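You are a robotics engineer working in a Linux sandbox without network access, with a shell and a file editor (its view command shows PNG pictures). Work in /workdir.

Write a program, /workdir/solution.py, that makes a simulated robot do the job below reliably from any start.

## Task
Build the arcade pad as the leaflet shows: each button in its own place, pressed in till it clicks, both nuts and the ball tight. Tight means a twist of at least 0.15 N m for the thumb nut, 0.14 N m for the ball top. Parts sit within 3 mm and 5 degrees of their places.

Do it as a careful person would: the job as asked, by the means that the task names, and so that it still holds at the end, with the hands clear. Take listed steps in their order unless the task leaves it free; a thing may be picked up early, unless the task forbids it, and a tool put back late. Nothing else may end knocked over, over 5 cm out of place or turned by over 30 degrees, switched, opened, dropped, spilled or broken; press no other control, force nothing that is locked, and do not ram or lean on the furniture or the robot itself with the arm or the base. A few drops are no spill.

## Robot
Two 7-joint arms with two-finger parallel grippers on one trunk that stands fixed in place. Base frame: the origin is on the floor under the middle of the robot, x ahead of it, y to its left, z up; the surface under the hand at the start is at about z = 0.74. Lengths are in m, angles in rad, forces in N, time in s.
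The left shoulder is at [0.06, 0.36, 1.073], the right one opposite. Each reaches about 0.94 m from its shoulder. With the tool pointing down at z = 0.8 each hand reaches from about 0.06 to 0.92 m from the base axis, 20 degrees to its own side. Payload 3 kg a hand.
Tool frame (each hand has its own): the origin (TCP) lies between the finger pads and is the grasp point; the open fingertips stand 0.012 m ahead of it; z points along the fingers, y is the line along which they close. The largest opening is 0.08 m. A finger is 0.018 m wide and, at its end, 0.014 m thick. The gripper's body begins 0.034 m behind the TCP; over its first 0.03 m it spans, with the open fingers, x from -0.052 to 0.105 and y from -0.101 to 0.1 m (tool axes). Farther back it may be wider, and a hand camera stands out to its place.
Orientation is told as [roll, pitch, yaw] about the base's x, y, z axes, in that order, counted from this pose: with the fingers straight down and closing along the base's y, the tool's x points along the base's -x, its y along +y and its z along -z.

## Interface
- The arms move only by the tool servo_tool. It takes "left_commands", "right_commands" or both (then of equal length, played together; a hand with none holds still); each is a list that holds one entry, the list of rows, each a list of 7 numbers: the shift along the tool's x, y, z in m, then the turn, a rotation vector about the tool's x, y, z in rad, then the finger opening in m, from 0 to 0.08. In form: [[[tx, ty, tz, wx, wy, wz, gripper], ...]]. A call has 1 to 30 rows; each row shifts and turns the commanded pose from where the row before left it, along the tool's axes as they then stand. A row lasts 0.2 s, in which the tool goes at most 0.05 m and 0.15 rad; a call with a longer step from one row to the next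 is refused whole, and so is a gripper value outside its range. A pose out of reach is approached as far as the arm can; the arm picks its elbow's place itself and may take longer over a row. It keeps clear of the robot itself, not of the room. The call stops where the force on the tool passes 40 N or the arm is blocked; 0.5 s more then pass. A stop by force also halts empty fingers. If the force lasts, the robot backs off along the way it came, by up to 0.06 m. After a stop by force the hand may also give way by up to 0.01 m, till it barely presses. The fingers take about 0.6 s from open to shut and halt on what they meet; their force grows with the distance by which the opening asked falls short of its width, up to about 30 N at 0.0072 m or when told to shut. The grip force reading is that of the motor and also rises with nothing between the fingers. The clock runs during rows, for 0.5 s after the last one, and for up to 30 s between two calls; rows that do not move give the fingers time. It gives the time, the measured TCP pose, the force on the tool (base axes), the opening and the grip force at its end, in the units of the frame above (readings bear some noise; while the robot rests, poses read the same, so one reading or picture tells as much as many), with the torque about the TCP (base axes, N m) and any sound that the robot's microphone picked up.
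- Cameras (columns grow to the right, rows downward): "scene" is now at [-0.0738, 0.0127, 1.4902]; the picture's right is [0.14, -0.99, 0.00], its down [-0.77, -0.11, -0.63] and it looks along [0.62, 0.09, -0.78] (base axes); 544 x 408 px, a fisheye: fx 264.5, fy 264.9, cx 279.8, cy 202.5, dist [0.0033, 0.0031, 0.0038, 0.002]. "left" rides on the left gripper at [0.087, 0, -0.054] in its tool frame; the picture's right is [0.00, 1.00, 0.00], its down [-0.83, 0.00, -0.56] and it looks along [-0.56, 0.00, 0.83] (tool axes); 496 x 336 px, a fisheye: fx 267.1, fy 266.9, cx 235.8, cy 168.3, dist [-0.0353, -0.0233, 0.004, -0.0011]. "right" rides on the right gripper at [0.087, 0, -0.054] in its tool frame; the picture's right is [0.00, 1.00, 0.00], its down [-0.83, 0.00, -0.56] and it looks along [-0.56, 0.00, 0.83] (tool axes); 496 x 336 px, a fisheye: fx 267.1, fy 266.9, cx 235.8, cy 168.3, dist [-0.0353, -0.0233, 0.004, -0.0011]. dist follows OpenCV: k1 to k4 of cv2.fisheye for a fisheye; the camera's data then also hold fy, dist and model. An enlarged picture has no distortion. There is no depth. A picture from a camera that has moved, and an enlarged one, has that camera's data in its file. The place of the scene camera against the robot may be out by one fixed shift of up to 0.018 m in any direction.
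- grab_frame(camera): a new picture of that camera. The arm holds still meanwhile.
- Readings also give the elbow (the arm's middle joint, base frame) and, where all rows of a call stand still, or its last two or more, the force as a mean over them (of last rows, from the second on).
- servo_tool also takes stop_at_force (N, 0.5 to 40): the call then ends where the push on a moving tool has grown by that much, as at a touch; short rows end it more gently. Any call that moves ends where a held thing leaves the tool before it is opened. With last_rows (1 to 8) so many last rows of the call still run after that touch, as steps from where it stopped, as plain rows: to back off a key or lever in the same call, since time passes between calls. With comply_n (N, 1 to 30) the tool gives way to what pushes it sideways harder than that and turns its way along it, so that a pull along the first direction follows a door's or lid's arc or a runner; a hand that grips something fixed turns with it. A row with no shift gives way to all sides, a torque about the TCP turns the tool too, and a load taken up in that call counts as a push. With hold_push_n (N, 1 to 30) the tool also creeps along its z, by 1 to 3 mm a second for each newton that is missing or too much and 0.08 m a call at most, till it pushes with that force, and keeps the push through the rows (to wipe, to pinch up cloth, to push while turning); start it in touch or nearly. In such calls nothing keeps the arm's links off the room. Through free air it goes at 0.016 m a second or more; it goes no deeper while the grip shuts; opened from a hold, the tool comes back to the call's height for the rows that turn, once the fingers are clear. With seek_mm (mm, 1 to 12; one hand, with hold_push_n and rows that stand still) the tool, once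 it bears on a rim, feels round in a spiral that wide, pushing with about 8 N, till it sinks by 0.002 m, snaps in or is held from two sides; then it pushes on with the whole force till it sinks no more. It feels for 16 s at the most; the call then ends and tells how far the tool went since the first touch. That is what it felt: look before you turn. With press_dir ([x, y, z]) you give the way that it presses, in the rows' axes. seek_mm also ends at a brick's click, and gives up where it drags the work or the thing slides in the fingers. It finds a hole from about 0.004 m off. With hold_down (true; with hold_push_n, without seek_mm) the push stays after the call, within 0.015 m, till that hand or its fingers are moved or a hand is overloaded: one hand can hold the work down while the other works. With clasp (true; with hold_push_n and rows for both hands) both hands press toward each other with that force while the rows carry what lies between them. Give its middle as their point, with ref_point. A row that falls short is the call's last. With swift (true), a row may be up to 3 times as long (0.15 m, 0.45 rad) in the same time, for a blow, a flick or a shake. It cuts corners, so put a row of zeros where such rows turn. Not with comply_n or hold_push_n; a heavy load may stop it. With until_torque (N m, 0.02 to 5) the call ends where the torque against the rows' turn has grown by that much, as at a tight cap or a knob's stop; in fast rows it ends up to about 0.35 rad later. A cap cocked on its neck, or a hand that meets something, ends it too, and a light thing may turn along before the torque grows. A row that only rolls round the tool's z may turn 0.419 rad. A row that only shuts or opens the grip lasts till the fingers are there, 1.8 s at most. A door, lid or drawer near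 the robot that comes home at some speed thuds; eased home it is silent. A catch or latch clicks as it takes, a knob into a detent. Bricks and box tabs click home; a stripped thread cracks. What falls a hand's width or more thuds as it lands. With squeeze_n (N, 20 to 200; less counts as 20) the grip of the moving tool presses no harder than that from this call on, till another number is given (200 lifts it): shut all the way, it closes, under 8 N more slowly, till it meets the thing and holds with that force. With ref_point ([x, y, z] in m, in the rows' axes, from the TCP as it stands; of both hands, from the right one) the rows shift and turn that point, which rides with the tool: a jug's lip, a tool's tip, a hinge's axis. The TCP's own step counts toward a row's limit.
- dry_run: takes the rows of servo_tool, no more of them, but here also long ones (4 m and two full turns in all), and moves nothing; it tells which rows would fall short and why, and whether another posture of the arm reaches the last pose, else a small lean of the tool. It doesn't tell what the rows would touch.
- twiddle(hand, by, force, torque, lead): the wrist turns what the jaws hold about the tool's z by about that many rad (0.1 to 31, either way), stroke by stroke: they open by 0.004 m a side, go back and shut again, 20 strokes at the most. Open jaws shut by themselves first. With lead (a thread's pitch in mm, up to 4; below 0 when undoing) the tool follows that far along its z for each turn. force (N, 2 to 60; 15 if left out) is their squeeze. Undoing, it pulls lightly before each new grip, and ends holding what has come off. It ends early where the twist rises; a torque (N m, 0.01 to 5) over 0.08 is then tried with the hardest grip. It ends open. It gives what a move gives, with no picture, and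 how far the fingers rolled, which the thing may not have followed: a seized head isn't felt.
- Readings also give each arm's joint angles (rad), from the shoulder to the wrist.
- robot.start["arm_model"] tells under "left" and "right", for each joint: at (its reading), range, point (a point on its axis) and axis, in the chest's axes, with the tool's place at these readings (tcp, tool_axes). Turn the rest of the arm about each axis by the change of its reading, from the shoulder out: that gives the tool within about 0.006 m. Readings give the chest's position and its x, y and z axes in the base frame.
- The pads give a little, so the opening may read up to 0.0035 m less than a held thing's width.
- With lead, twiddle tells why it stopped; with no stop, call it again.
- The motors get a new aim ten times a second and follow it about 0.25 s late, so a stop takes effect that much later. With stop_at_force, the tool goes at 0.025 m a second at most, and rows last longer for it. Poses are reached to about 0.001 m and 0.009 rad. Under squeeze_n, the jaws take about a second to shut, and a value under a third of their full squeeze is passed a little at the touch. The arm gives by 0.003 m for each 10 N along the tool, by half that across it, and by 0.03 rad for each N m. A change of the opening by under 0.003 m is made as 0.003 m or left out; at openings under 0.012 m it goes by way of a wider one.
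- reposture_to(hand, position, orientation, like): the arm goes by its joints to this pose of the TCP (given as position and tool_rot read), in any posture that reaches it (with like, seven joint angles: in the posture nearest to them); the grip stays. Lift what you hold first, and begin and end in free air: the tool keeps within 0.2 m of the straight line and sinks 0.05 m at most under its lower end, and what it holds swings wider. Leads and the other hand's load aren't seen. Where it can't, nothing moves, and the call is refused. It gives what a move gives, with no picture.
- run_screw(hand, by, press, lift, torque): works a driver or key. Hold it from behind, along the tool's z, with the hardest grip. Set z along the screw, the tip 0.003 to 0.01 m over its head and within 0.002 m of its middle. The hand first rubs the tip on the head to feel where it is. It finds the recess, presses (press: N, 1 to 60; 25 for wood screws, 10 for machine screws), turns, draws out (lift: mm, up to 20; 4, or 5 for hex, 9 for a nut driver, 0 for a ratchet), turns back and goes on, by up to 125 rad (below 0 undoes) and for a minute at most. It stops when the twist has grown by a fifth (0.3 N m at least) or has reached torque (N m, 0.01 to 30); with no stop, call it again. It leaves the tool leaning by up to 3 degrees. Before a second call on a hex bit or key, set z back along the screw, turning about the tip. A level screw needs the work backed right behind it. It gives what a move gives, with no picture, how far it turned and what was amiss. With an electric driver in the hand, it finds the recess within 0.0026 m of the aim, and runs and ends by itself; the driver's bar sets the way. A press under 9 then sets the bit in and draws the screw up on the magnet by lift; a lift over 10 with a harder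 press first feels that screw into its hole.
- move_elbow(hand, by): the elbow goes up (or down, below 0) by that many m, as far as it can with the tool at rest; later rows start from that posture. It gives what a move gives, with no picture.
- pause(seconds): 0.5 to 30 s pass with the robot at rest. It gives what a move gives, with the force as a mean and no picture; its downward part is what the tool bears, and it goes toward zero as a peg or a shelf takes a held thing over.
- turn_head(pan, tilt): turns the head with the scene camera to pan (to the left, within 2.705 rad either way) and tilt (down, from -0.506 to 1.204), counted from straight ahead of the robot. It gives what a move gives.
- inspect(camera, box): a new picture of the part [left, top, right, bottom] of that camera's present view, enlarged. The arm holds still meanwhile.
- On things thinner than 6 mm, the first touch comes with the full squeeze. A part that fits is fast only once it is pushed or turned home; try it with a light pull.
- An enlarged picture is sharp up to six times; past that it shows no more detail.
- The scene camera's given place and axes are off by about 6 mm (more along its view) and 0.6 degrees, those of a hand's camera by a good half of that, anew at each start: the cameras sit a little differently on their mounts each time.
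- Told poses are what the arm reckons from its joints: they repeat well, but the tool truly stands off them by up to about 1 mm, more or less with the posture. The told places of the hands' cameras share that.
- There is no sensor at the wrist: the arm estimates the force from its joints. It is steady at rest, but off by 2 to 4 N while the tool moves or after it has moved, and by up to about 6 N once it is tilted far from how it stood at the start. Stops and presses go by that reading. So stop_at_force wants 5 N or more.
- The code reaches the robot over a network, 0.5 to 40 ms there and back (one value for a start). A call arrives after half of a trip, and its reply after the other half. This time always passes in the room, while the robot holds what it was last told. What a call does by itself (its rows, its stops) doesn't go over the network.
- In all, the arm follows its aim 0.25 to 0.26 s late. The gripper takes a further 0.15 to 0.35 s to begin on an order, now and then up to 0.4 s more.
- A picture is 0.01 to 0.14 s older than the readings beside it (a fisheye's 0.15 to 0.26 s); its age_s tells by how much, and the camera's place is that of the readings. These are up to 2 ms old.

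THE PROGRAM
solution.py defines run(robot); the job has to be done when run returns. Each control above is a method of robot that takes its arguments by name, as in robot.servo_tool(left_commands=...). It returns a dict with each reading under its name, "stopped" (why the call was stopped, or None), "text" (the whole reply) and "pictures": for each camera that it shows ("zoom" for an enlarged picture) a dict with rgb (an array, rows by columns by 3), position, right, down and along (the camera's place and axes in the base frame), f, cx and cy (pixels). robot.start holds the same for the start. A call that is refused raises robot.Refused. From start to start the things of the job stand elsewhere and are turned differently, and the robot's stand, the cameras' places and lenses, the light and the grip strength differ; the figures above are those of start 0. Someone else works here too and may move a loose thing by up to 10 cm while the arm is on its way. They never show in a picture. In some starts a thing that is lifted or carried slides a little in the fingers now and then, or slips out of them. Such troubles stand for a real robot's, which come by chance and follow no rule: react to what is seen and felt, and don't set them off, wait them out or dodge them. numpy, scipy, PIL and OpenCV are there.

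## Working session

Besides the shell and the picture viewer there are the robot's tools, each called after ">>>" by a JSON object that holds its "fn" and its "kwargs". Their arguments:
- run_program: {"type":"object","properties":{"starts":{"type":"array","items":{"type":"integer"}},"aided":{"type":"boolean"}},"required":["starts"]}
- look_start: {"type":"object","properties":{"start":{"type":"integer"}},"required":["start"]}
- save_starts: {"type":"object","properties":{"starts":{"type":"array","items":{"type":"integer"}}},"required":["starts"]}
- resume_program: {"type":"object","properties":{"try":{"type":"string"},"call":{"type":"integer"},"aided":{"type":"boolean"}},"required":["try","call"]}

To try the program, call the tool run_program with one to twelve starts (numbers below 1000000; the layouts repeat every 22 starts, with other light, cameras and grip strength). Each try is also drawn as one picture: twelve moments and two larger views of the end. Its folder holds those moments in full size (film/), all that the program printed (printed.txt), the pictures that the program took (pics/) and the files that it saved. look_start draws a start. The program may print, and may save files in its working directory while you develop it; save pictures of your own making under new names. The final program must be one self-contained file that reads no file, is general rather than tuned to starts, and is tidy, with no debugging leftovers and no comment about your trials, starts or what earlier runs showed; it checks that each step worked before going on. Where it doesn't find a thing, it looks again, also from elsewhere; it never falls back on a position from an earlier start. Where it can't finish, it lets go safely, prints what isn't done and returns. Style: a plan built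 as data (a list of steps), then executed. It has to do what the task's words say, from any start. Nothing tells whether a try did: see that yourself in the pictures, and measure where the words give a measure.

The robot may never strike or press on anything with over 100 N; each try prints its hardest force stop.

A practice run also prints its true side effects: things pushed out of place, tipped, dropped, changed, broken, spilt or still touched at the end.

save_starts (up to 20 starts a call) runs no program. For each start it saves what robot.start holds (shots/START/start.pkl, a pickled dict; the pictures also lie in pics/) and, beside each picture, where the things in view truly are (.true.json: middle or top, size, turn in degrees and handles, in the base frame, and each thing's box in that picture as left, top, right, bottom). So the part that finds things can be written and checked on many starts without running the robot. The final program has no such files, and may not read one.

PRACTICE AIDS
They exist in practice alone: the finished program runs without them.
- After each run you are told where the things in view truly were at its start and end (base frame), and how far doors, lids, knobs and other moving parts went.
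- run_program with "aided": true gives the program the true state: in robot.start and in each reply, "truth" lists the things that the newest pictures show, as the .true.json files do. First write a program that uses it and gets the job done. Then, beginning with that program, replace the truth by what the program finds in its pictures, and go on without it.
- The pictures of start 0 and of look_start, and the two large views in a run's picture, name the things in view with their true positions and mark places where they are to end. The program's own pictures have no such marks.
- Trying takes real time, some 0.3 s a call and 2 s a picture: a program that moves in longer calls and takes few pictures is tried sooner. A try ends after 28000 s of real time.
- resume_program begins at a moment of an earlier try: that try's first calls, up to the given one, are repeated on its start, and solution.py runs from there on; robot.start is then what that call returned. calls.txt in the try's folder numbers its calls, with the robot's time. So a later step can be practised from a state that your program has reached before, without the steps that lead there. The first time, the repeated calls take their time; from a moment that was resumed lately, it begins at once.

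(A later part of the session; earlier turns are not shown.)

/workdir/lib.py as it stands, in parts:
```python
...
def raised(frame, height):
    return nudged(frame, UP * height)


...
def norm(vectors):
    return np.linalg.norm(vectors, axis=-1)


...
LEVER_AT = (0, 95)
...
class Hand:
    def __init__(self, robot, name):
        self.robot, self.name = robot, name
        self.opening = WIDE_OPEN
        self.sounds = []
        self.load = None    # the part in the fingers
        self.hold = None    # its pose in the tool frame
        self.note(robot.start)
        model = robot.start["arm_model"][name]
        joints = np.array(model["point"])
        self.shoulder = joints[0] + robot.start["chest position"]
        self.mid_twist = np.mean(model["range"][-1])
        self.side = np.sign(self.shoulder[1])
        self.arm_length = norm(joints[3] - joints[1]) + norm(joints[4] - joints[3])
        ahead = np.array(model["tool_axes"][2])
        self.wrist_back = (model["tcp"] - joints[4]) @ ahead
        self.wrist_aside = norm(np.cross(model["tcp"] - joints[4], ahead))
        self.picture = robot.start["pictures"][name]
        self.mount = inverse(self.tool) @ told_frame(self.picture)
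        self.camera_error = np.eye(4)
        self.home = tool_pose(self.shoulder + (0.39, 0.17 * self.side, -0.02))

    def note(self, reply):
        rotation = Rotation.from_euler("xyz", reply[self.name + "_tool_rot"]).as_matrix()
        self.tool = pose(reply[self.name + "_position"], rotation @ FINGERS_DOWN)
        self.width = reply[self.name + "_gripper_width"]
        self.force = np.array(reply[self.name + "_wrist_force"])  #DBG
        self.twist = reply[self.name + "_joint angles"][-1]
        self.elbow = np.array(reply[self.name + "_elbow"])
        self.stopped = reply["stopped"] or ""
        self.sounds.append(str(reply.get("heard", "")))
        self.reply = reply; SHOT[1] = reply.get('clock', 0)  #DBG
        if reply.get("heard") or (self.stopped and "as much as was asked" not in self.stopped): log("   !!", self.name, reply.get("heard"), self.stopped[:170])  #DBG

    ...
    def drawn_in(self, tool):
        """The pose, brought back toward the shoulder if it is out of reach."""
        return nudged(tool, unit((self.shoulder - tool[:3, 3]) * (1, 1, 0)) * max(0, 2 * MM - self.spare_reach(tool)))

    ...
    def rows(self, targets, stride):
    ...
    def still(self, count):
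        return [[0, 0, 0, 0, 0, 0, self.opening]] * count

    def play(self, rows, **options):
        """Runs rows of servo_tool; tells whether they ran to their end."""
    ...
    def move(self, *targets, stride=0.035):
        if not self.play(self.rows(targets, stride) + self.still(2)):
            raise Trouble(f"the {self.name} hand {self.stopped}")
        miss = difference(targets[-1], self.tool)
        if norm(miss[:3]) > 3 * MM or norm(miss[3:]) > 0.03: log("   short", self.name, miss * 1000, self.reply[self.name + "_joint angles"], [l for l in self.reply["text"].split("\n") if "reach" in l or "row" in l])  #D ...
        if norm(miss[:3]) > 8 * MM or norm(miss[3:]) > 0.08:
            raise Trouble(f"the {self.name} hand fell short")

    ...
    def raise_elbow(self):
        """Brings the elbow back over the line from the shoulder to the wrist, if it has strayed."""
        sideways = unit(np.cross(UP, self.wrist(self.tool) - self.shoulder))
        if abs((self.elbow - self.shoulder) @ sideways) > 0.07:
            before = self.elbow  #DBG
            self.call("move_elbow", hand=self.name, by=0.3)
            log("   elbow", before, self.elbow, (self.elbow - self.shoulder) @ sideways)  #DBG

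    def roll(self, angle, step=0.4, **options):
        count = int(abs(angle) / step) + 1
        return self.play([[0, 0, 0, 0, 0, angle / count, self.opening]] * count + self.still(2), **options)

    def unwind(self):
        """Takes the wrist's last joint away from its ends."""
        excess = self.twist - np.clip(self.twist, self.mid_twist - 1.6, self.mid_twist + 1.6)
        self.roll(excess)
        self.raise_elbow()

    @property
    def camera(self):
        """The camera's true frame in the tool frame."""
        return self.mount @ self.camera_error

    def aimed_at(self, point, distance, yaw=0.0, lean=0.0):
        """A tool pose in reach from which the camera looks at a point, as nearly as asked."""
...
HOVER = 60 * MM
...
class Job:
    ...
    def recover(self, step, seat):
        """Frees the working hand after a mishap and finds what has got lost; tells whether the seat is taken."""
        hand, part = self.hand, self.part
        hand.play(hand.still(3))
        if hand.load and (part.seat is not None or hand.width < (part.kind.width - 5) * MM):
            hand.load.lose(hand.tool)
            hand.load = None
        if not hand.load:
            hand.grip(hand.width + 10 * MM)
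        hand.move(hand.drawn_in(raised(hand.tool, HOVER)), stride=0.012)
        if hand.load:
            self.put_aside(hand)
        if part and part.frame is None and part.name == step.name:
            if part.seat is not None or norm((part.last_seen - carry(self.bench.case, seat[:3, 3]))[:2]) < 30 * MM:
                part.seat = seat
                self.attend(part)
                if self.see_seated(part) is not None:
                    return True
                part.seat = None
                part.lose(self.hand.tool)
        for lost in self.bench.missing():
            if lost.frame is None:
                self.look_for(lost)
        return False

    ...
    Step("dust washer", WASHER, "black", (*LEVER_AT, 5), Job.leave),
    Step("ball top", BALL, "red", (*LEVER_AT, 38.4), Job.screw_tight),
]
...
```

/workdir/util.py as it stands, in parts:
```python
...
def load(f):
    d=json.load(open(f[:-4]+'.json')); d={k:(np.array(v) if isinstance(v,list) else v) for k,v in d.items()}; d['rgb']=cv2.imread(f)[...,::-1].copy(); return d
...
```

```bash
cd /workdir && cat src/d_parts.py src/f_bench.py src/g_plan.py
```

```text
# ---------------------------------------------------------------- the kit
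# A part's origin is the middle of its foot. The case's origin is the middle of its top; its x runs
# to the row of small buttons and its y to the lever.

CASE_HEIGHT = 51.5 * MM
LEVER_AT = (0, 95)
STUDS = ((47, 95), (-47, 95))
SMALL_HOLES = ((68, -45), (68, -85), (68, -125))
LARGE_HOLES = ((-34, -5), (8, -5), (-22, -45), (20, -45), (-22, -85), (20, -85), (-28, -125), (14, -125))

CASE_FACE = Drawing(
    rectangle(0, 0, 0, 90.75, 156.1, spacing=4, sign=-1), rectangle(0, 0, 0, 89.2, 154.08, spacing=4, sign=1),
    rectangle(0, 0, 0, 95, 160, spacing=4), rectangle(*LEVER_AT, 0, 26.75, 26.75, spacing=3),
    *(circle(*at, 0, 11.85, 2.5) for at in SMALL_HOLES), *(circle(*at, 0, 14.93, 2.5) for at in LARGE_HOLES))
CASE_STUDS = [Turned([(0, 0), (3, 0), (3, 13), (2, 14), (0, 14)], at=at) for at in STUDS]
CASE = Shape(CASE_FACE)
CASE_BODY = Shape(Block((-95, -160, -52), (95, 160, 0)), *CASE_STUDS)
TABLE = Shape(Block((-900, -900, -200), (900, 900, -CASE_HEIGHT / MM)), Block((330, -900, -60), (900, 900, 70)))

LEAFLET_LEAN = np.radians(60)
LEAFLET = Shape(
    Drawing(rectangle(150, 0, 0, 150, 211, spacing=8), rectangle(44.3, -151, 0, 27, 46, spacing=3),
            *(line((x, -202, 0), (x, 202, 0), 8) for x in (94.5, 183)),
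            *(line((6, y, 0), (271, y, 0), 8) for y in (-101, 0, 101))),
    Block((-3, -213, -150), (302, 213, 0)))

RACK = Shape(Block((-55, -25, -14), (55, 25, 0)))
STAND_TOP = Drawing(rectangle(0, 0, 6, 85, 29))
STAND = Shape(STAND_TOP, Block((-85, -29, 0), (85, 29, 5.5)),
              *(Turned([(0, 0), (3, 0), (3, 26), (0, 26)], at=(x, 0)) for x in (-60, 60)))


@dataclass(eq=False)
class Kind:
    """What the parts of one shape have in common; lengths in mm."""
    shape: Shape
    outline: np.ndarray     # a flat edge to seek it by
    painted: np.ndarray     # points that show its colour
    radius: float
    height: float
    width: float            # between the pads that hold it
    waist: float            # the height at which they hold it
    bite: float             # how far the fingertips reach past the waist
    stations: tuple         # the heights over its seat at which it is lined up on the way down
    entered: float          # the height under which it is in
    release: float          # the height down to which it is guided
    threaded: bool = False
    rest: float = 0.0       # its height over the table as it is laid out
    period: float = 0.0     # the turn after which it looks the same; 0 for a round part

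    @property
    def frame_size(self):
        """The half width (m) of a picture that shows it whole."""
        return (max(self.radius, self.height / 2) + 12) * MM

    def middle(self, frame):
        return carry(frame, UP * self.height * MM / 2)


def button_kind(body, flange, cap, top):
    dome = [(cap * r, 28 + (top - 28) * z) for r, z in ((1, 0), (0.93, 0.37), (0.7, 0.71), (0.4, 0.92), (0, 1))]
    profile = [(0, 0), (body - 0.8, 0), (body, 0.8), (body, 20), (flange, 20), (flange, 22.4), (flange - 0.5, 23.5),
               (flange - 1.6, 24), (cap, 24), *dome]
    return Kind(Shape(Turned(profile, creases=(8, 9))), circle(0, 0, 22, flange), circle(0, 0, 27, 0.7 * cap),
                radius=flange, height=top, width=2 * flange, waist=22, bite=7,
                stations=(33, 24), entered=16, release=13)


def tube(bore, *outside, creases):
    return Shape(Turned([(bore, 0), *outside, (bore, outside[-1][1]), (bore, 0)], creases))


LARGE_BUTTON = button_kind(14.45, 16.6, 12.07, 31)
SMALL_BUTTON = button_kind(11.45, 13.7, 9.12, 30.5)
LEVER_TOP = np.vstack([rectangle(0, 0, 20.2, 26, 26), circle(0, 0, 20.2, 8.62, 1)])
SHAFT = Turned([(0, 20), (4.43, 20), (4.43, 58.1), (3.7, 58.8), (2.76, 58.8), (2.76, 68.1), (1.8, 69.1), (0, 69.1)])
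LEVER = Kind(Shape(Drawing(LEVER_TOP), Block((-25.7, -25.7, 0), (25.7, 25.7, 19.9)), SHAFT), LEVER_TOP, circle(0, 0, 20.2, 18),
             radius=37, height=69, width=8.9, waist=45, bite=9, stations=(33, 24), entered=3, release=-1.5, period=np.pi / 2)
PLATE_TOP = np.vstack([rectangle(0, 0, 5, 61.9, 27.6), circle(0, 0, 5, 7.8, 1), *(circle(x, 0, 5, 3.7, 1) for x in (-47, 47))])
PLATE = Kind(Shape(Drawing(PLATE_TOP), Block((-61.6, -27.3, 0), (61.6, 27.3, 4.7))), PLATE_TOP, circle(0, 0, 5, 18),
             radius=68, height=5, width=56, waist=2.5, bite=5, stations=(60, 18), entered=11, release=7.5, rest=14, period=np.pi)
NUT = Kind(tube(3.26, (6, 0), (6, 5), (10.46, 5), (10.46, 15), (9.46, 16), creases=(5, 6)),
           np.vstack([circle(0, 0, 15, 10.46), circle(0, 0, 15, 3.26)]), circle(0, 0, 12, 9.3),
           radius=10.5, height=16, width=20.9, waist=10.5, bite=4.5, stations=(22, 13), entered=8.3, release=4, threaded=True)
SLEEVE = Kind(tube(4.85, (5.95, 0), (6.75, 0.8), (6.75, 37.2), (5.95, 38), creases=(5,)),
              circle(0, 0, 37, 6.4), circle(0, 0, 34, 5.5),
              radius=6.75, height=38, width=13.5, waist=27, bite=9, stations=(62, 53), entered=3, release=-1.5)
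WASHER = Kind(tube(7.38, (19, 0), (19, 3), creases=(3,)), circle(0, 0, 2, 19), circle(0, 0, 3, 14),
              radius=19, height=3, width=38, waist=1.5, bite=4.5, stations=(56, 37), entered=25, release=5.5, rest=20)
BALL = Kind(Shape(Ball(17.4, 15.7)), circle(0, 0, 15.7, 18), circle(0, 0, 15.7, 9),
            radius=17.4, height=33, width=34.8, waist=15.7, bite=9, stations=(24, 15), entered=9.8, release=4, threaded=True)


def sight_case(view, case, built_on=lambda case: ()):
    """The case's pose as a camera sees it whose own place is only roughly known."""
    steps = [(*shift, 0, 0, yaw) for shift in plane_steps(15 * MM, 1.5 * MM) for yaw in span(0.024, 0.008)]
    starts = [nudged(case, unit(case[:3, 3] - view.eye) * depth) for depth in span(20 * MM, 4 * MM)]
    guesses = [search(view, CASE, start, steps, 1.5 * MM, built_on(start)) for start in starts]
    fits = [fit([view], CASE, guess, (0.01, 0.01, 0.01, 0.02, 0.02, 0.03), (3, 2, 1.2, 0.8), built_on(guess)) for guess in guesses]
    return max(fits, key=lambda found: found.support)


# ---------------------------------------------------------------- what stands where

RECOGNISED = 0.45
COLOURS = {"red": (2, 12), "orange": (24, 9), "yellow": (48, 9), "brass": (42, 14), "green": (128, 30), "blue": (220, 25)}


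def has_colour(name, hue, saturation, brightness):
    if name in COLOURS:
        return saturation > 0.3 and abs(wrap(hue - COLOURS[name][0], 360)) < COLOURS[name][1]
    return saturation < 0.2 and {"white": brightness > 0.9, "grey": brightness > 0.3, "black": brightness < 0.65}[name]


@dataclass(eq=False)
class Part:
    name: str
    kind: Kind
    colour: str
    frame: np.ndarray = None    # where it lies loose; None while it is not known
    seat: np.ndarray = None     # where it sits once built in, in the case's frame
    last_seen: np.ndarray = None

    def lose(self, frame):
        self.frame, self.last_seen = None, frame[:3, 3]


def likeness(views, kind, colour, frame, screens):
    """From 0 to 1: how well the views that show this place agree with such a part (of any colour, if None)."""
    scores, coloured = [], False
    for view in views:
        rows = view.edges(kind.shape, frame, screens)
        painted = carry(frame, kind.painted[:, :3])
        painted = painted[view.sees(painted, screens)]
        if len(painted) > len(kind.painted) / 2 and len(rows) > 20:
            blur = max(0.7, 0.2 * MM / view.pixel_size(frame[:3, 3]))
            sharp = fit([view], kind.shape, frame, (0.3 * MM,) * 3 + (0,) * 3, (1,), screens).support
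            scores.append((view.agreement(rows, frame[None], blur)[0] + sharp) / 2)
            coloured = coloured or colour is None or has_colour(colour, *view.colour(painted))
    return (np.mean(scores) + np.max(scores)) / 2 if coloured else 0.0


def settle(views, kind, frame, screens, within=4 * MM):
    """The exact pose of a part that stands about here."""
    nearest = max(views, key=lambda view: len(view.edges(kind.shape, frame, screens)) / norm(view.eye - frame[:3, 3]))
    frame = search(nearest, kind.shape, frame, plane_steps(within, MM), MM, screens)
    slack = (3 * MM, 3 * MM, 0.3 * MM, 0, 0, 0.1 if kind.period else 0)
    return fit(views, kind.shape, frame, slack, (2, 1.2, 0.7), screens).frame


@dataclass
class Bench:
    parts: list
    case: np.ndarray = None
    furniture: dict = field(default_factory=dict)
    area: tuple = None      # the corners of the part of the table on which the kit was laid out

    @property
    def table(self):
        return self.case[2, 3] - CASE_HEIGHT

    @property
    def fixtures(self):
        return [(CASE_BODY, self.case), *self.furniture.items()]

    def loose(self, but=None):
        return [part for part in self.parts if part.frame is not None and part is not but]

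    def built_on(self, case, but=None):
        return [(part.kind.shape, case @ part.seat) for part in self.parts if part.seat is not None and part is not but]

    def built(self, but=None):
        return self.built_on(self.case, but)

    def screens(self, but=None):
        """All that stands on the table, as (shape, pose) pairs."""
        return self.fixtures + self.built(but) + [(part.kind.shape, part.frame) for part in self.loose(but)]

    def obstacles(self, but=None):
        return [(TABLE, self.case), *self.screens(but)]

    def missing(self):
        return [part for part in self.parts if part.frame is None and part.seat is None]

    def place_case(self, frame):
        """Notes where the case stands now; its height is known better from before."""
        self.case = upright(*frame[:2, 3], (frame if self.case is None else self.case)[2, 3], heading(frame))

    def note_layout(self, views):
        places = [self.case[:2, 3], *(part.frame[:2, 3] for part in self.loose())]
        self.area = np.min(places, axis=0), np.max(places, axis=0)
        for part in self.loose():
            if part.kind is WASHER:
                self.note_stand(views, part.frame)

    def note_leaflet(self, view):
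        guess = self.case @ pose((0.24, 0, 4 * MM - CASE_HEIGHT), turn(y=-LEAFLET_LEAN))
        steps = [(x, y, 0, 0, 0, yaw) for x, y, yaw in product(span(0.08, 0.005), span(0.22, 0.005), span(0.3, 0.03))]
        found = fit([view], LEAFLET, search(view, LEAFLET, guess, steps, 0.005), (0.01, 0.01, MM, 0, 0, 0.05), (6, 4, 2))
        self.furniture[LEAFLET] = found.frame

    def note_stand(self, views, washer):
        views = [view for view in views if view.sees(washer[None, :3, 3])[0]]
        guesses = [upright(*washer[:2, 3], self.table, yaw) for yaw in np.arange(0, np.pi, 0.03)]
        self.furniture[STAND] = max(guesses, key=lambda guess: sum(
            view.agreement(STAND_TOP.rows, guess[None], 1.5)[0] for view in views))

    def hints(self, views, kind, colours, middle, radius):
        """The likeliest vacant places for parts of this kind within a square round a point."""
        level = self.table + kind.rest * MM + kind.outline[0, 2]
        yaws = np.arange(0, kind.period, 0.05) if kind.period else [0.0]
        hints, places = [], []
        for view in views:
            for score, frame in Plan(view, (*middle[:2], level), radius, 1.5 * MM, self.fixtures).scan(kind.outline, yaws, 30):
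                seen = view.colour(carry(frame, kind.painted[:, :3]))
                if score > 0.25 and any(has_colour(colour, *seen) for colour in colours) and self.is_vacant(frame):
                    hints.append((score, frame))
        for _, frame in sorted(hints, key=lambda hint: -hint[0]):
            if all(norm(frame[:2, 3] - other[:2, 3]) > 5 * MM for other in places):
                places.append(frame)
        return places[:8 + 2 * len(colours)]

    def identify(self, views, middle, radius):
        """Gives a place to each missing part that the views show."""
        missing = self.missing()
        spots, offers = [], {}
        for kind in dict.fromkeys(part.kind for part in missing):
            wanted = [part for part in missing if part.kind is kind]
            for frame in self.hints(views, kind, [part.colour for part in wanted], middle, radius):
                near = [view for view in views if view.sees(raised(frame, kind.outline[0, 2])[None, :3, 3], self.fixtures)[0]]
                if not near:
                    continue
                frame = settle(near, kind, frame, self.fixtures)
                rating = {colour: likeness(near, kind, colour, frame, self.fixtures) for colour in {part.colour for part in wanted}}
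                if max(rating.values()) < RECOGNISED:
                    continue
                spot = next((i for i, other in enumerate(spots) if norm(other - frame[:2, 3]) < 25 * MM), len(spots))
                spots[spot:spot + 1] = spots[spot:spot + 1] or [frame[:2, 3]]
                for part in wanted:
                    if rating[part.colour] > offers.get((part, spot), (RECOGNISED,))[0]:
                        offers[part, spot] = rating[part.colour], frame
        scores = [[offers.get((part, spot), (0,))[0] for spot in range(len(spots))] for part in missing]
        for row, spot in zip(*linear_sum_assignment(np.reshape(scores, (len(missing), len(spots))), maximize=True)):
            missing[row].frame = offers.get((missing[row], spot), (0, None))[1]
        if len(missing)>15: self.scores=np.array(scores)  #DBG
        if 0 < len(self.missing()) < len(missing):
            self.identify(views, middle, radius)

    def is_vacant(self, frame):
        return all(part.kind.shape.distance(carry(inverse(part.frame), frame[:3, 3]) * (1, 1, 0)) > 5 * MM for part in self.loose())


# ---------------------------------------------------------------- choosing hands, grasps and ways

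HOVER = 60 * MM
LEANS = (0, -0.1, 0.1, -0.2, 0.2, 0.3, -0.3, -0.45, 0.45, 0.6)
FINE_LEANS = sorted(np.arange(-8, 18) * 0.05, key=abs)
RELAY_EFFORT = 1.0
CRAMPED_EFFORT = 4.5


@dataclass
class Grasp:
    hold: np.ndarray    # the part's pose in the tool frame
    opening: float
    effort: float


@dataclass
class Transfer:
    """One way to take a part from one pose to another."""
    effort: float
    hand: Hand = None
    part: Part = None
    grasp: Grasp = None
    source: np.ndarray = None
    turn: np.ndarray = None     # of the part at its goal
    spot: np.ndarray = None     # the goal, if that is a place on the table


def easiest(transfers):
    return min([Transfer(np.inf), *transfers], key=lambda transfer: transfer.effort)


def gaps(points, obstacles):
    """The least distance of the points from each obstacle; exact for those that are near."""
    middle = points.mean(0)
    extent = norm(points - middle).max() + 0.05
    local = [(shape, inverse(frame)) for shape, frame in obstacles]
    return np.array([shape.distance(carry(back, points)).min() for shape, back in local
                     if shape.distance(carry(back, middle[None]))[0] < extent] + [0.05])


def strain(hand, tool, opening, obstacles, rise):
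    """How awkward a pose is to come down to from `rise` above; infinite where it is impossible."""
    spare = min(hand.spare_reach(tool), hand.spare_reach(raised(tool, rise)))
    swing = hand.yaw(tool) - hand.bearing(tool[:3, 3])
    if spare < 2 * MM or abs(swing - hand.mid_twist) > 2.5:
        return np.inf
    room = gaps(hand.skin(tool, opening), obstacles)
    if room.min() < 0.5 * MM:
        return np.inf
    return 3 * np.exp(-room / (4 * MM)).sum() + np.exp(-spare / (20 * MM)) + 4 * np.exp(-spare / (4 * MM)) + 0.08 * abs(swing)


def opening_for(kind, play=2.5):
    return (kind.width + 2 * play) * MM


def best_turn(hand, kind, grasp, frame, obstacles, seated=False):
    """The effort and the turn with which the hand best meets a part in this pose."""
    low, rise, opening = (kind.release * MM, kind.stations[0] * MM, opening_for(kind)) if seated else (0, HOVER, grasp.opening)
    first = 0 if kind.period else hand.bearing(frame[:3, 3]) - heading(frame)
    spins = [upright(0, 0, 0, first + yaw) for yaw in np.arange(0, 6.28, kind.period or np.pi / 12)]
    options = [(strain(hand, raised(frame @ spin @ inverse(grasp.hold), low), opening, obstacles, rise), spin) for spin in spins]
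    return min(options, key=lambda option: option[0])


def grasps(kind, seated, cramped):
    """The ways to hold a part; cramped ones open less wide, grip nearer the tips and lean more."""
    leans = [lean for lean in (FINE_LEANS if cramped else LEANS) if not seated or -0.25 < lean < 0.35]
    styles = ((kind.bite, 3.5, 0.5), (3, 3.5, 1.5)) if cramped else ((kind.bite, 7, 0),)
    yaws = np.arange(6) * np.pi / 12 if kind is LEVER else [0.0]
    for (bite, play, effort), lean, yaw in product(styles, [0] if seated and kind.threaded else leans, yaws):
        tool = tool_pose(UP * kind.waist * MM, yaw, lean) @ pose((0, 0, bite * MM - FINGERTIP))
        yield Grasp(inverse(tool), opening_for(kind, play), effort + (4 if seated else 2) * abs(lean))


def plan_transfer(hands, bench, part, start, goal, seated, cramped=False):
    kind, obstacles = part.kind, bench.obstacles(part)
    best = Transfer(np.inf)
    for grasp, hand in product(grasps(kind, seated, cramped), hands):
        if grasp.effort < best.effort:
            taking, first = best_turn(hand, kind, grasp, start, obstacles)
            if grasp.effort + taking < best.effort:
                putting, last = best_turn(hand, kind, grasp, goal, obstacles, seated)
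                effort = grasp.effort + taking + putting
                best = easiest([best, Transfer(effort, hand, part, grasp, start @ first, last, None if seated else goal)])
    return best


def free_spots(bench, part, appeal, count):
    """Roomy places on the table, some way apart, ranked also by the appeal of their positions."""
    low, high = bench.area
    points = np.array([(x, y, bench.table + 10 * MM) for x, y in product(*map(np.arange, low, high, (0.01, 0.01)))])
    room = np.min([shape.distance(carry(inverse(frame), points)) for shape, frame in bench.screens(part)], axis=0)
    room -= part.kind.radius * MM
    merit = np.where(room > 15 * MM, np.minimum(room, 50 * MM) + [appeal(point) for point in points], -np.inf)
    spots = []
    while len(spots) < count and merit.max() > -np.inf:
        best = points[merit.argmax()]
        spots.append(upright(*best[:2], bench.table))
        merit[norm(points - best) < 50 * MM] = -np.inf
    return spots


def middle_spots(hands, bench, part):
    """Free places that both hands reach, or as nearly so as there are."""
    return free_spots(bench, part, lambda point: -0.5 * max(0.7, *(norm(point - hand.shoulder) for hand in hands)), 3)


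def plan_delivery(hands, bench, part, seat):
    """The first transfer of the easiest way to the seat: straight there, or by a place on the table."""
    best = Transfer(np.inf)
    for cramped in (False, True):
        best = easiest([best, plan_transfer(hands, bench, part, part.frame, seat, True, cramped)])
        if best.effort > 2.5 * RELAY_EFFORT and not part.kind.rest:
            for spot in middle_spots(hands, bench, part):
                first = plan_transfer(hands, bench, part, part.frame, spot, False, cramped)
                if first.effort + RELAY_EFFORT < best.effort:
                    first.effort += RELAY_EFFORT + plan_transfer(hands, bench, part, spot, seat, True).effort
                    best = easiest([best, first])
        if best.effort < CRAMPED_EFFORT:
            break
    return best


def plan_clearing(hands, bench, part, seat):
    """A transfer that takes a neighbour away which keeps the hands from the part."""
    def apart(other):
        return norm(other.frame[:2, 3] - part.frame[:2, 3])

    def blocks(other):
        rest = replace(bench, parts=[kept for kept in bench.parts if kept is not other])
        return plan_delivery(hands, rest, part, seat).effort < np.inf

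    near = sorted((other for other in bench.loose(part) if apart(other) < 0.2 and not other.kind.rest), key=apart)[:3]
    for other in sorted(near, key=blocks, reverse=True):
        spots = free_spots(bench, other, lambda point: min(0.25, norm(point - part.frame[:3, 3]))
                           - max(0.7, min(norm(point - hand.shoulder) for hand in hands)) - 0.05 * norm(point - seat[:3, 3]), 3)
        transfer = easiest(plan_transfer(hands, bench, other, other.frame, spot, False, True) for spot in spots)
        if transfer.part:
            return transfer
    return Transfer(np.inf)


def plan_route(hand, target, obstacles):
    """Up, across and down, at the lowest height at which the hand and its load are clear."""
    load = np.zeros((0, 3))
    if hand.load:
        radius = hand.load.kind.radius
        load = carry(hand.hold, Block((-radius, -radius, 0), (radius, radius, 0)).skin(10 * MM))
    opening = max(hand.width, hand.opening)
    lowest = min(hand.tool[2, 3], target[2, 3])
    for height in lowest + np.arange(0, 0.3, 0.015):
        ends = [hand.drawn_in(raised(end, max(0, height - end[2, 3]))) for end in (hand.tool, target)]
        ways = [ends[0], *hand.path(*ends, 0.025)]
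        if all(gaps(np.vstack([hand.skin(way, opening), carry(way, load)]), obstacles).min() > 18 * MM for way in ways):
            break
    return [*ends, target]
```

```bash
cd /workdir && cat show.sh; for s in 10 1 3; do echo == $s; grep -n -B8 -A3 -m1 TROUBLE runs/019_start$s/log.txt | cut -c1-260 | tail -5; grep -n -m1 -B6 "short" runs/019_start$s/log.txt | cut -c1-330; done; ls runs/019_start1; head -c 1500 runs/019_start1/calls.txt
```

```text
cut -c1-${3:-150} /workdir/runs/$1/log.txt | grep -aE "${2:-.}"
== 10
93-[690s #68]    short right [  18.32  -17.6    -1.62   53.66  -89.79 -368.57] [0.756, 1.381, -0.771, 0.888, 1.532, 0.648, 2.07] ['right hand out of reach, approached as far as the arm can: row 1 (row 1: joint 7 at its end (1 is at the shoulder); short by 0.00
94:[690s #68] TROUBLE the right hand fell short
95-[694s #68]    short right [ 0.5 -0.5 20.1  0.  -0.   2. ] [0.819, 1.33, -0.876, 0.962, 1.585, 0.717, 2.079] ['right hand out of reach, approached as far as the arm can: row 4 (row 4: joint 7 at its end (1 is at the shoulder); short by 0.009 m and 0.0 rad)']
96-[694s #68] TROUBLE the right hand fell short
97-[698s #68]    short right [ 1.1  -0.9  29.6  -1.5   9.51 -9.49] [0.836, 1.269, -0.881, 1.007, 1.56, 0.735, 2.066] ['right hand out of reach, approached as far as the arm can: row 4 (row 4: joint 7 at its end (1 is at the shoulder); short by 0.007 m and 0.0 
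10-[151s #24]    load [ 0.03  0.04 -0.04] 0.91 294
11-[151s #25]    case [-0.12  0.13  0.73 -1.06  1.19 -0.75] 0.88 626
12-[151s #25]    off [ 0.3  -0.28 24.33 -1.91  1.38 -1.61]
13-[158s #25]    in (0, 0) 0.25 [-2.8 -0.5  3.5] 
14-[162s #26]    case [ 0.06 -0.2   0.65 -1.41  1.12  0.65] 0.89 743
15-[162s #27]    seated lever unit [ 0.14 -0.16  0.69  0.53  0.95 -0.44] 0.92 356
16:[181s #27]    short left [ 1.1   0.    3.9   2.   -0.11  0.  ] [-0.353, 0.682, 0.3, 1.934, -0.346, 0.576, -1.45] []
== 1
177-[1006s #116]    short right [  30.78  -19.24   -3.18   21.8   -31.95 -596.36] [0.792, 1.351, -1.072, 1.082, 1.363, 1.117, 2.068] ['right hand out of reach, approached as far as the arm can: row 3 (row 3: joint 7 at its end (1 is at the shoulder); short by 
178:[1006s #116] TROUBLE the right hand fell short
179-[1011s #116] large yellow button right effort 3.3 lean 0.3 from [ 0.87 -0.17] 
180-[1032s #116]    elbow [ 0.33 -0.17  1.1 ] [ 0.33 -0.17  1.1 ] 0.12
181-[1033s #116]    short right [  30.28  -20.04  -62.88   21.8   -31.95 -596.36] [0.866, 1.424, -1.367, 1.1, 1.574, 1.325, 2.075] ['right hand out of reach, approached as far as the arm can: row 3 (row 3: joint 7 at its end (1 is at the shoulder); short by 0.
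171-[968s #114]    seated large yellow button [-0.36 -0.53  1.94  1.74 -0.7   0.  ] 0.97 162
172-[975s #114]    !! right snap stopped in row 14 (right hand): the force on the tool changed by as much as was asked; the commanded pose now lies on the row's line, as far along as the tool got
173-[976s #114]    press [0.63 0.36 0.9 ] [ 0.4 -3.6  2.4]
174-[979s #115]    case [-0.1   0.33  0.33 -0.84 -0.43  0.98] 0.89 542
175-[979s #116]    seated large yellow button [-0.04 -0.43  0.78  0.95 -0.21  0.  ] 0.96 157
176-[979s #116] large yellow button right effort 3.3 lean 0.3 from [ 0.87 -0.17] 
177:[1006s #116]    short right [  30.78  -19.24   -3.18   21.8   -31.95 -596.36] [0.792, 1.351, -1.072, 1.082, 1.363, 1.117, 2.068] ['right hand out of reach, approached as far as the arm can: row 3 (row 3: joint 7 at its end (1 is at the shoulder); short by 0.005 m and 0.087 rad)']
== 3
92-[716s #68]    short right [  35.57   32.79  -19.63   14.39  -19.27 -221.91] [0.859, 1.344, -1.157, 1.19, 1.443, 1.143, 2.073] ['right hand out of reach, approached as far as the arm can: row 22 (row 22: joint 7 at its end (1 is at the shoulder); short by 0.
93:[716s #68] TROUBLE the right hand fell short
94-[721s #68]    short right [-0.1 -1.5 29.2  0.   0.   0. ] [0.908, 1.419, -1.351, 1.199, 1.59, 1.283, 2.079] ['right hand out of reach, approached as far as the arm can: row 4 (row 4: joint 7 at its end (1 is at the shoulder); short by 0.009 m and 0.0 rad)']
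95-[721s #68] TROUBLE the right hand fell short
96-[725s #68]    short right [ 1.4  0.  47.3  0.  -0.  -9. ] [0.913, 1.398, -1.356, 1.208, 1.574, 1.297, 2.07] ['right hand out of reach, approached as far as the arm can: row 2 (row 2: joint 7 at its end (1 is at the shoulder); short by 0.007 m and 0.0 rad)']
10-[151s #24]    load [-0.02  0.01  0.04] 0.9 286
11-[151s #25]    case [-0.14 -0.15  0.49 -1.78  0.05 -1.49] 0.87 664
12-[151s #25]    off [-0.17  0.46 23.58  3.47  2.4   3.26]
13-[157s #25]    in (0, 0) 0.22 [-1.2  1.5  4.2] 
14-[162s #26]    case [ 0.14 -0.07  0.44 -0.79  0.54  0.46] 0.87 773
15-[162s #27]    seated lever unit [ 0.24 -0.31  0.68  0.39 -0.79  1.11] 0.91 355
16:[179s #27]    short left [ 1.4 -2.1  3.8  0.   0.   0. ] [-0.192, 0.67, 0.215, 1.93, -0.243, 0.565, -1.223] []
calls.txt
film
film.png
keep.pkl
log.txt
pics
printed.txt
solution.py
1 2.9 s servo_tool
2 6.2 s servo_tool
3 7.5 s servo_tool
4 7.5 s inspect
5 11.3 s servo_tool
6 12.6 s servo_tool
7 13.9 s servo_tool
8 13.9 s inspect
9 17.4 s servo_tool
10 17.4 s inspect
11 21.4 s servo_tool
12 21.4 s inspect
13 26.3 s servo_tool
14 26.4 s inspect
15 33.2 s servo_tool
16 33.2 s inspect
17 39.0 s servo_tool
18 40.3 s servo_tool
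19 40.3 s inspect
20 42.9 s servo_tool
21 44.2 s servo_tool
22 44.2 s inspect
23 47.7 s servo_tool
24 49.0 s servo_tool
25 49.0 s inspect
26 51.8 s servo_tool
27 53.1 s servo_tool
28 53.1 s inspect
29 57.0 s servo_tool
30 58.3 s servo_tool
31 63.1 s servo_tool
32 64.4 s servo_tool
33 65.7 s servo_tool
34 65.7 s inspect
35 69.1 s servo_tool
36 69.1 s inspect
37 73.0 s servo_tool
38 73.0 s inspect
39 77.8 s servo_tool
40 77.8 s inspect
41 84.5 s servo_tool
42 84.5 s inspect
43 90.0 s servo_tool
44 91.3 s servo_tool
45 91.3 s inspect
46 93.9 s servo_tool
47 95.2 s servo_tool
48 95.2 s inspect
49 98.7 s servo_tool
50 100.0 s servo_tool
51 100.0 s inspect
52 102.8 s servo_tool
53 104.1 s servo_tool
54 104.1 s inspect
55 107.8 s servo_tool
56 109.1 s servo_tool
57 109.1 s inspect
58 136.4 s servo_tool
59 137.7 s servo_tool
60 137.7 s inspect
61 139.7 s servo_tool
62 143.2 s servo_tool
63 145.4 s servo_tool
64 147.7 s servo_tool
65 150.7 s servo_tool
66 152.2 s servo_tool
67 152.2 s inspect
68 152.2 s inspect
69 154.3 s servo_tool
70 154.3 s inspect
71 154.4 s inspect
72 160.9 s servo_tool
73 163.5 s servo_tool
74 165.4 s servo_tool
75 165.4 
```

```bash
cd /workdir && python3 -c "
import pickle,glob,numpy as np
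np.set_printoptions(precision=3,suppress=True,linewidth=200)
f=sorted(glob.glob('shots/*/start.pkl'))[0]
s=pickle.load(open(f,'rb'))
for n in ('left','right'):
    m=s['arm_model'][n]
    print(n, s[n+'_position'], s[n+'_tool_rot'])
    for k,v in m.items(): print(' ',k,np.array(v).tolist())
"; cat e7.py | head -60; cat dev.py
```

```text
left [0.5448, 0.2203, 1.0418] [0.0, 0.0, -0.002]
  at [0.18029, -0.09529, 0.09809, 2.25968, 0.011, 0.97738, 0.27018]
  range [[-2.86234, 2.86234], [-1.72788, 1.72788], [-2.86234, 2.86234], [0.10472, 3.03687], [-2.86234, 2.86234], [-0.57596, 3.12414], [-3.64774, 2.07694]]
  point [[0.06, 0.36, 0.0], [0.06, 0.36, 0.0], [0.0304, 0.3654, 0.3146], [0.1094, 0.3428, 0.3224], [0.4602, 0.2442, 0.1758], [0.4602, 0.2442, 0.1758], [0.5449, 0.2206, 0.0687]]
  axis [[0.0, 0.0, -1.0], [0.1792, 0.9838, 0.0], [0.0935, -0.017, -0.9955], [0.2743, 0.9616, 0.0093], [-0.7983, 0.2223, 0.5597], [0.2683, 0.9633, 0.0002], [0.0006, -0.0004, 1.0]]
  slides [False, False, False, False, False, False, False]
  tcp [0.5448, 0.2206, -0.0313]
  tool_axes [[-1.0, 0.0015, 0.0006], [0.0015, 1.0, 0.0004], [-0.0006, 0.0004, -1.0]]
right [0.6097, -0.1804, 1.0961] [0.0, 0.0, 0.0]
  at [0.23387, 0.07505, 0.08482, 1.91009, -0.00716, 1.1568, 0.32114]
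  range [[-2.86234, 2.86234], [-1.72788, 1.72788], [-2.86234, 2.86234], [0.10472, 3.03687], [-2.86234, 2.86234], [-0.57596, 3.12414], [-3.64774, 2.07694]]
  point [[0.06, -0.36, 0.0], [0.06, -0.36, 0.0], [0.083, -0.3545, 0.3151], [0.1612, -0.3287, 0.309], [0.5264, -0.2078, 0.23], [0.5264, -0.2078, 0.23], [0.6099, -0.1801, 0.123]]
  axis [[0.0, 0.0, 1.0], [-0.2317, 0.9728, 0.0], [0.0729, 0.0174, 0.9972], [-0.313, 0.9497, 0.0063], [0.8687, 0.289, -0.4023], [-0.3157, 0.9488, -0.0003], [0.0001, -0.0002, -1.0]]
  slides [False, False, False, False, False, False, False]
  tcp [0.6099, -0.1801, 0.023]
  tool_axes [[-1.0, 0.0, -0.0001], [0.0, 1.0, -0.0002], [0.0001, -0.0002, -1.0]]
def mkhand(robot,name,i):
    class R0: start=pickle.load(open(f'/workdir/shots/{i}/start.pkl','rb'))
    h=Hand(R0,name); h.robot=robot; h.note(robot.start); return h
def run(robot):
    h=mkhand(robot,'left',0); h.opening=0
    print([l for l in robot.start['text'].split('\n') if not l.startswith(('right','chest','head'))])
    print(robot.dry_run(left_commands=[[[0,0,0,0,0,.15,0]]*4])['text'][:900])
    h.play([[0,0,0,0,0,.15,0]]*4+h.still(3)); print([l for l in h.reply['text'].split('\n') if not l.startswith(('right','chest','head'))])

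import pickle
```

```bash
cd /workdir && python3 - <<'EOF'
import re
p='src/e_hand.py'; s=open(p).read()
s=s.replace('''        self.note(robot.start)
        model = robot.start["arm_model"][name]
        joints = np.array(model["point"])
        self.shoulder = joints[0] + robot.start["chest position"]
        self.mid_twist = np.mean(model["range"][-1])
        self.side = np.sign(self.shoulder[1])
        self.arm_length = norm(joints[3] - joints[1]) + norm(joints[4] - joints[3])
        ahead = np.array(model["tool_axes"][2])
''','''        model = robot.start["arm_model"][name]
        joints, ahead = np.array(model["point"]), np.array(model["tool_axes"][2])
        self.handed = -np.sign(ahead @ model["axis"][-1])   # whether the last joint counts as yaw does
        self.mid_twist = self.handed * np.mean(model["range"][-1])
        self.note(robot.start)
        self.shoulder = joints[0] + robot.start["chest position"]
        self.side = np.sign(self.shoulder[1])
        self.arm_length = norm(joints[3] - joints[1]) + norm(joints[4] - joints[3])
''')
s=s.replace('self.twist = reply[self.name + "_joint angles"][-1]','self.twist = self.handed * reply[self.name + "_joint angles"][-1]')
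s=s.replace('''        self.roll(excess)
        self.raise_elbow()
''','''        self.roll(excess)
        self.raise_elbow()

    def back_off(self, height):
        """Goes straight up as far as it can, and frees the wrist for what comes next."""
        self.play(self.rows([self.drawn_in(raised(self.tool, height))], 0.012) + self.still(2))
        if abs(self.twist - self.mid_twist) > 2.6:
            self.unwind()
''')
open(p,'w').write(s)
p='src/h_job.py'; s=open(p).read()
s=s.replace("hand.move(hand.drawn_in(raised(hand.tool, HOVER)), stride=0.012)","hand.back_off(HOVER)")
s=s.replace("(*LEVER_AT, 38.4)","(*LEVER_AT, 40.3)")
open(p,'w').write(s)
p='src/d_parts.py'; s=open(p).read()
s=s.replace("stations=(24, 15), entered=9.8, release=4, threaded=True","stations=(22, 13), entered=7.9, release=2, threaded=True")
open(p,'w').write(s)
EOF
sh build.sh && cp lib.py solution.py && sh show.sh 019_start0 'ball|twiddle|TROUBLE' 170 | head -40; cat t11.py
```

```text
[287s #39]    twiddle [-1.01 -0.12  3.8 ] 19.72 7 -3.36
[362s #41]    twiddle [-0.89 -0.16 -0.1 ] 19.72 7 -3.36
[440s #43]    twiddle [-1.42 -0.93  0.5 ] 14.78 8 -1.83
[546s #52]    twiddle [-0.23 -0.95  3.3 ] 19.9 7 -3.42
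[628s #54]    twiddle [-1.14 -0.77  1.3 ] 18.68 8 -1.75
[672s #56]    twiddle [-0.9  -1.09  0.2 ] 4.4 5 -0.9
[1347s #177] ball top left effort 0.71 lean 0.0 from [0.63 0.55] 
[1443s #182]    twiddle [-0.45 -0.58  4.9 ] 19.55 7 -3.45
[1451s #184]    seated ball top [-0.37 -0.03  4.86  0.03 -0.37  0.  ] 1.0 108
[1528s #184]    twiddle [-0.77 -0.69  2.7 ] 17.82 8 -1.43
[1533s #186]    seated ball top [-0.33  0.01  1.9  -0.01 -0.33  0.  ] 0.99 108
[1548s #186]    twiddle [-0.17 -0.8   2.1 ] 0.05 2 -0.16
[1550s #188]    seated ball top [-0.22  0.08  1.81 -0.08 -0.22  0.  ] 1.0 108
[1565s #188]    twiddle [-0.02 -0.48  2.2 ] 0.05 2 -0.15
[1568s #190]    seated ball top [-0.42  0.46  1.94 -0.46 -0.42 -0.  ] 1.0 108
[1582s #190]    twiddle [-0.26 -0.64  2.3 ] 0.05 2 -0.16
[1585s #192]    seated ball top [-0.21  0.03  1.91 -0.03 -0.21  0.  ] 0.99 108
[1600s #192]    twiddle [-0.49 -0.9   2.2 ] 0.04 2 -0.18
[1603s #194]    seated ball top [-0.08 -0.07  1.86  0.07 -0.08  0.  ] 0.99 108
[1617s #194]    twiddle [-0.3  -1.06  2.3 ] 0.04 2 -0.17
[1620s #196]    seated ball top [-0.32 -0.08  1.9   0.08 -0.32  0.  ] 1.0 108
[1634s #196]    twiddle [ 0.09 -0.83  2.1 ] 0.04 2 -0.17
[1637s #198]    seated ball top [-0.22 -0.03  1.88  0.03 -0.22  0.  ] 1.0 108
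[1652s #198]    twiddle [ 0.25 -0.46  2.3 ] 0.04 2 -0.18
[1655s #200]    seated ball top [-0.24  0.06  1.9  -0.06 -0.24  0.  ] 1.0 108
[1669s #200]    twiddle [ 0.14 -1.11  1.7 ] 0.04 2 -0.17
[1672s #200] TROUBLE the ball top does not get tight
[1681s #202]    seated ball top [-0.25  0.33  2.38 -0.33 -0.25  0.  ] 1.0 108
[1681s #204]    seated ball top [-0.26  0.41  2.35 -0.42 -0.26  0.  ] 1.0 108
[1699s #204]    twiddle [-1.19  0.39  2.7 ] 0.05 2 -0.14
[1702s #206]    seated ball top [-0.47  0.42  1.81 -0.43 -0.47 -0.  ] 0.99 108
[1716s #206]    twiddle [-0.49 -0.22  2.2 ] 0.04 2 -0.15
[1719s #208]    seated ball top [-0.18  0.36  1.87 -0.36 -0.18 -0.  ] 1.0 108
[1734s #208]    twiddle [-0.57 -0.28  1.7 ] 0.04 2 -0.15
[1737s #210]    seated ball top [-0.69  0.44  1.85 -0.44 -0.69  0.  ] 1.0 108
[1751s #210]    twiddle [-0.26 -0.37  2.3 ] 0.04 2 -0.14
[1754s #212]    seated ball top [-0.53  0.24  1.85 -0.24 -0.53  0.  ] 0.99 108
[1769s #212]    twiddle [ 0.5  -0.65  2.4 ] 0.05 2 -0.15
[1771s #214]    seated ball top [-0.07  0.09  1.87 -0.09 -0.07 -0.  ] 1.0 108
[1786s #214]    twiddle [ 0.38 -0.45  1.6 ] 0.05 2 -0.13
from util import *
import time,sys
W=pickle.load(open('worlds.pkl','rb'))
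def job_for(i):
    class R0: start=pickle.load(open(f'/workdir/shots/{i}/start.pkl','rb'))
    J=Job(R0,PLAN); B=J.bench; w=W[i]; B.case=upright(*w['case'][:3,3],heading(w['case'])); B.furniture={LEAFLET:w['leaflet'],STAND:w['stand']}
    for p,F in zip(B.parts,w['frames']): p.frame=upright(*F[:2,3],B.table+p.kind.rest*MM,heading(F))
    P=[p.frame[:2,3] for p in B.parts]; B.area=np.min(P,0),np.max(P,0)
    return J
if __name__=='__main__':
  for i in map(int,sys.argv[1:]):
    J=job_for(i); B=J.bench; t=time.time(); out=[]
    for st in PLAN:
        seat=pose(np.array(st.place)*MM); s=''
        for _ in range(5):
            tr=easiest(plan_delivery(J.hands,B,p,B.case@seat) for p in B.parts if p.name==st.name and p.seat is None)
            if tr.part is None and st.kind is not PLATE: s+='C'; tr=easiest(plan_clearing(J.hands,B,p,B.case@seat) for p in B.parts if p.name==st.name and p.seat is None)
            if tr.part is None: s+='FAIL'; break
            z=(tr.source@inverse(tr.grasp.hold)); lean=np.arcsin(z[2,0])
            s+=f'{tr.hand.name[0]}{tr.effort:.1f}'+(f'/{lean:.2f}' if abs(lean)>.01 else '')
            if tr.spot is None: break
            tr.part.frame=tr.spot@tr.turn; s+='>'
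        if not tr.part: tr.part=[p for p in B.parts if p.name==st.name and p.seat is None][0]
        if tr.part:
            if st.kind is PLATE: B.furniture[RACK]=tr.part.frame
            tr.part.frame=None; tr.part.seat=seat
        out.append(s)
    print(i,round(time.time()-t),' '.join(out),flush=True)
```

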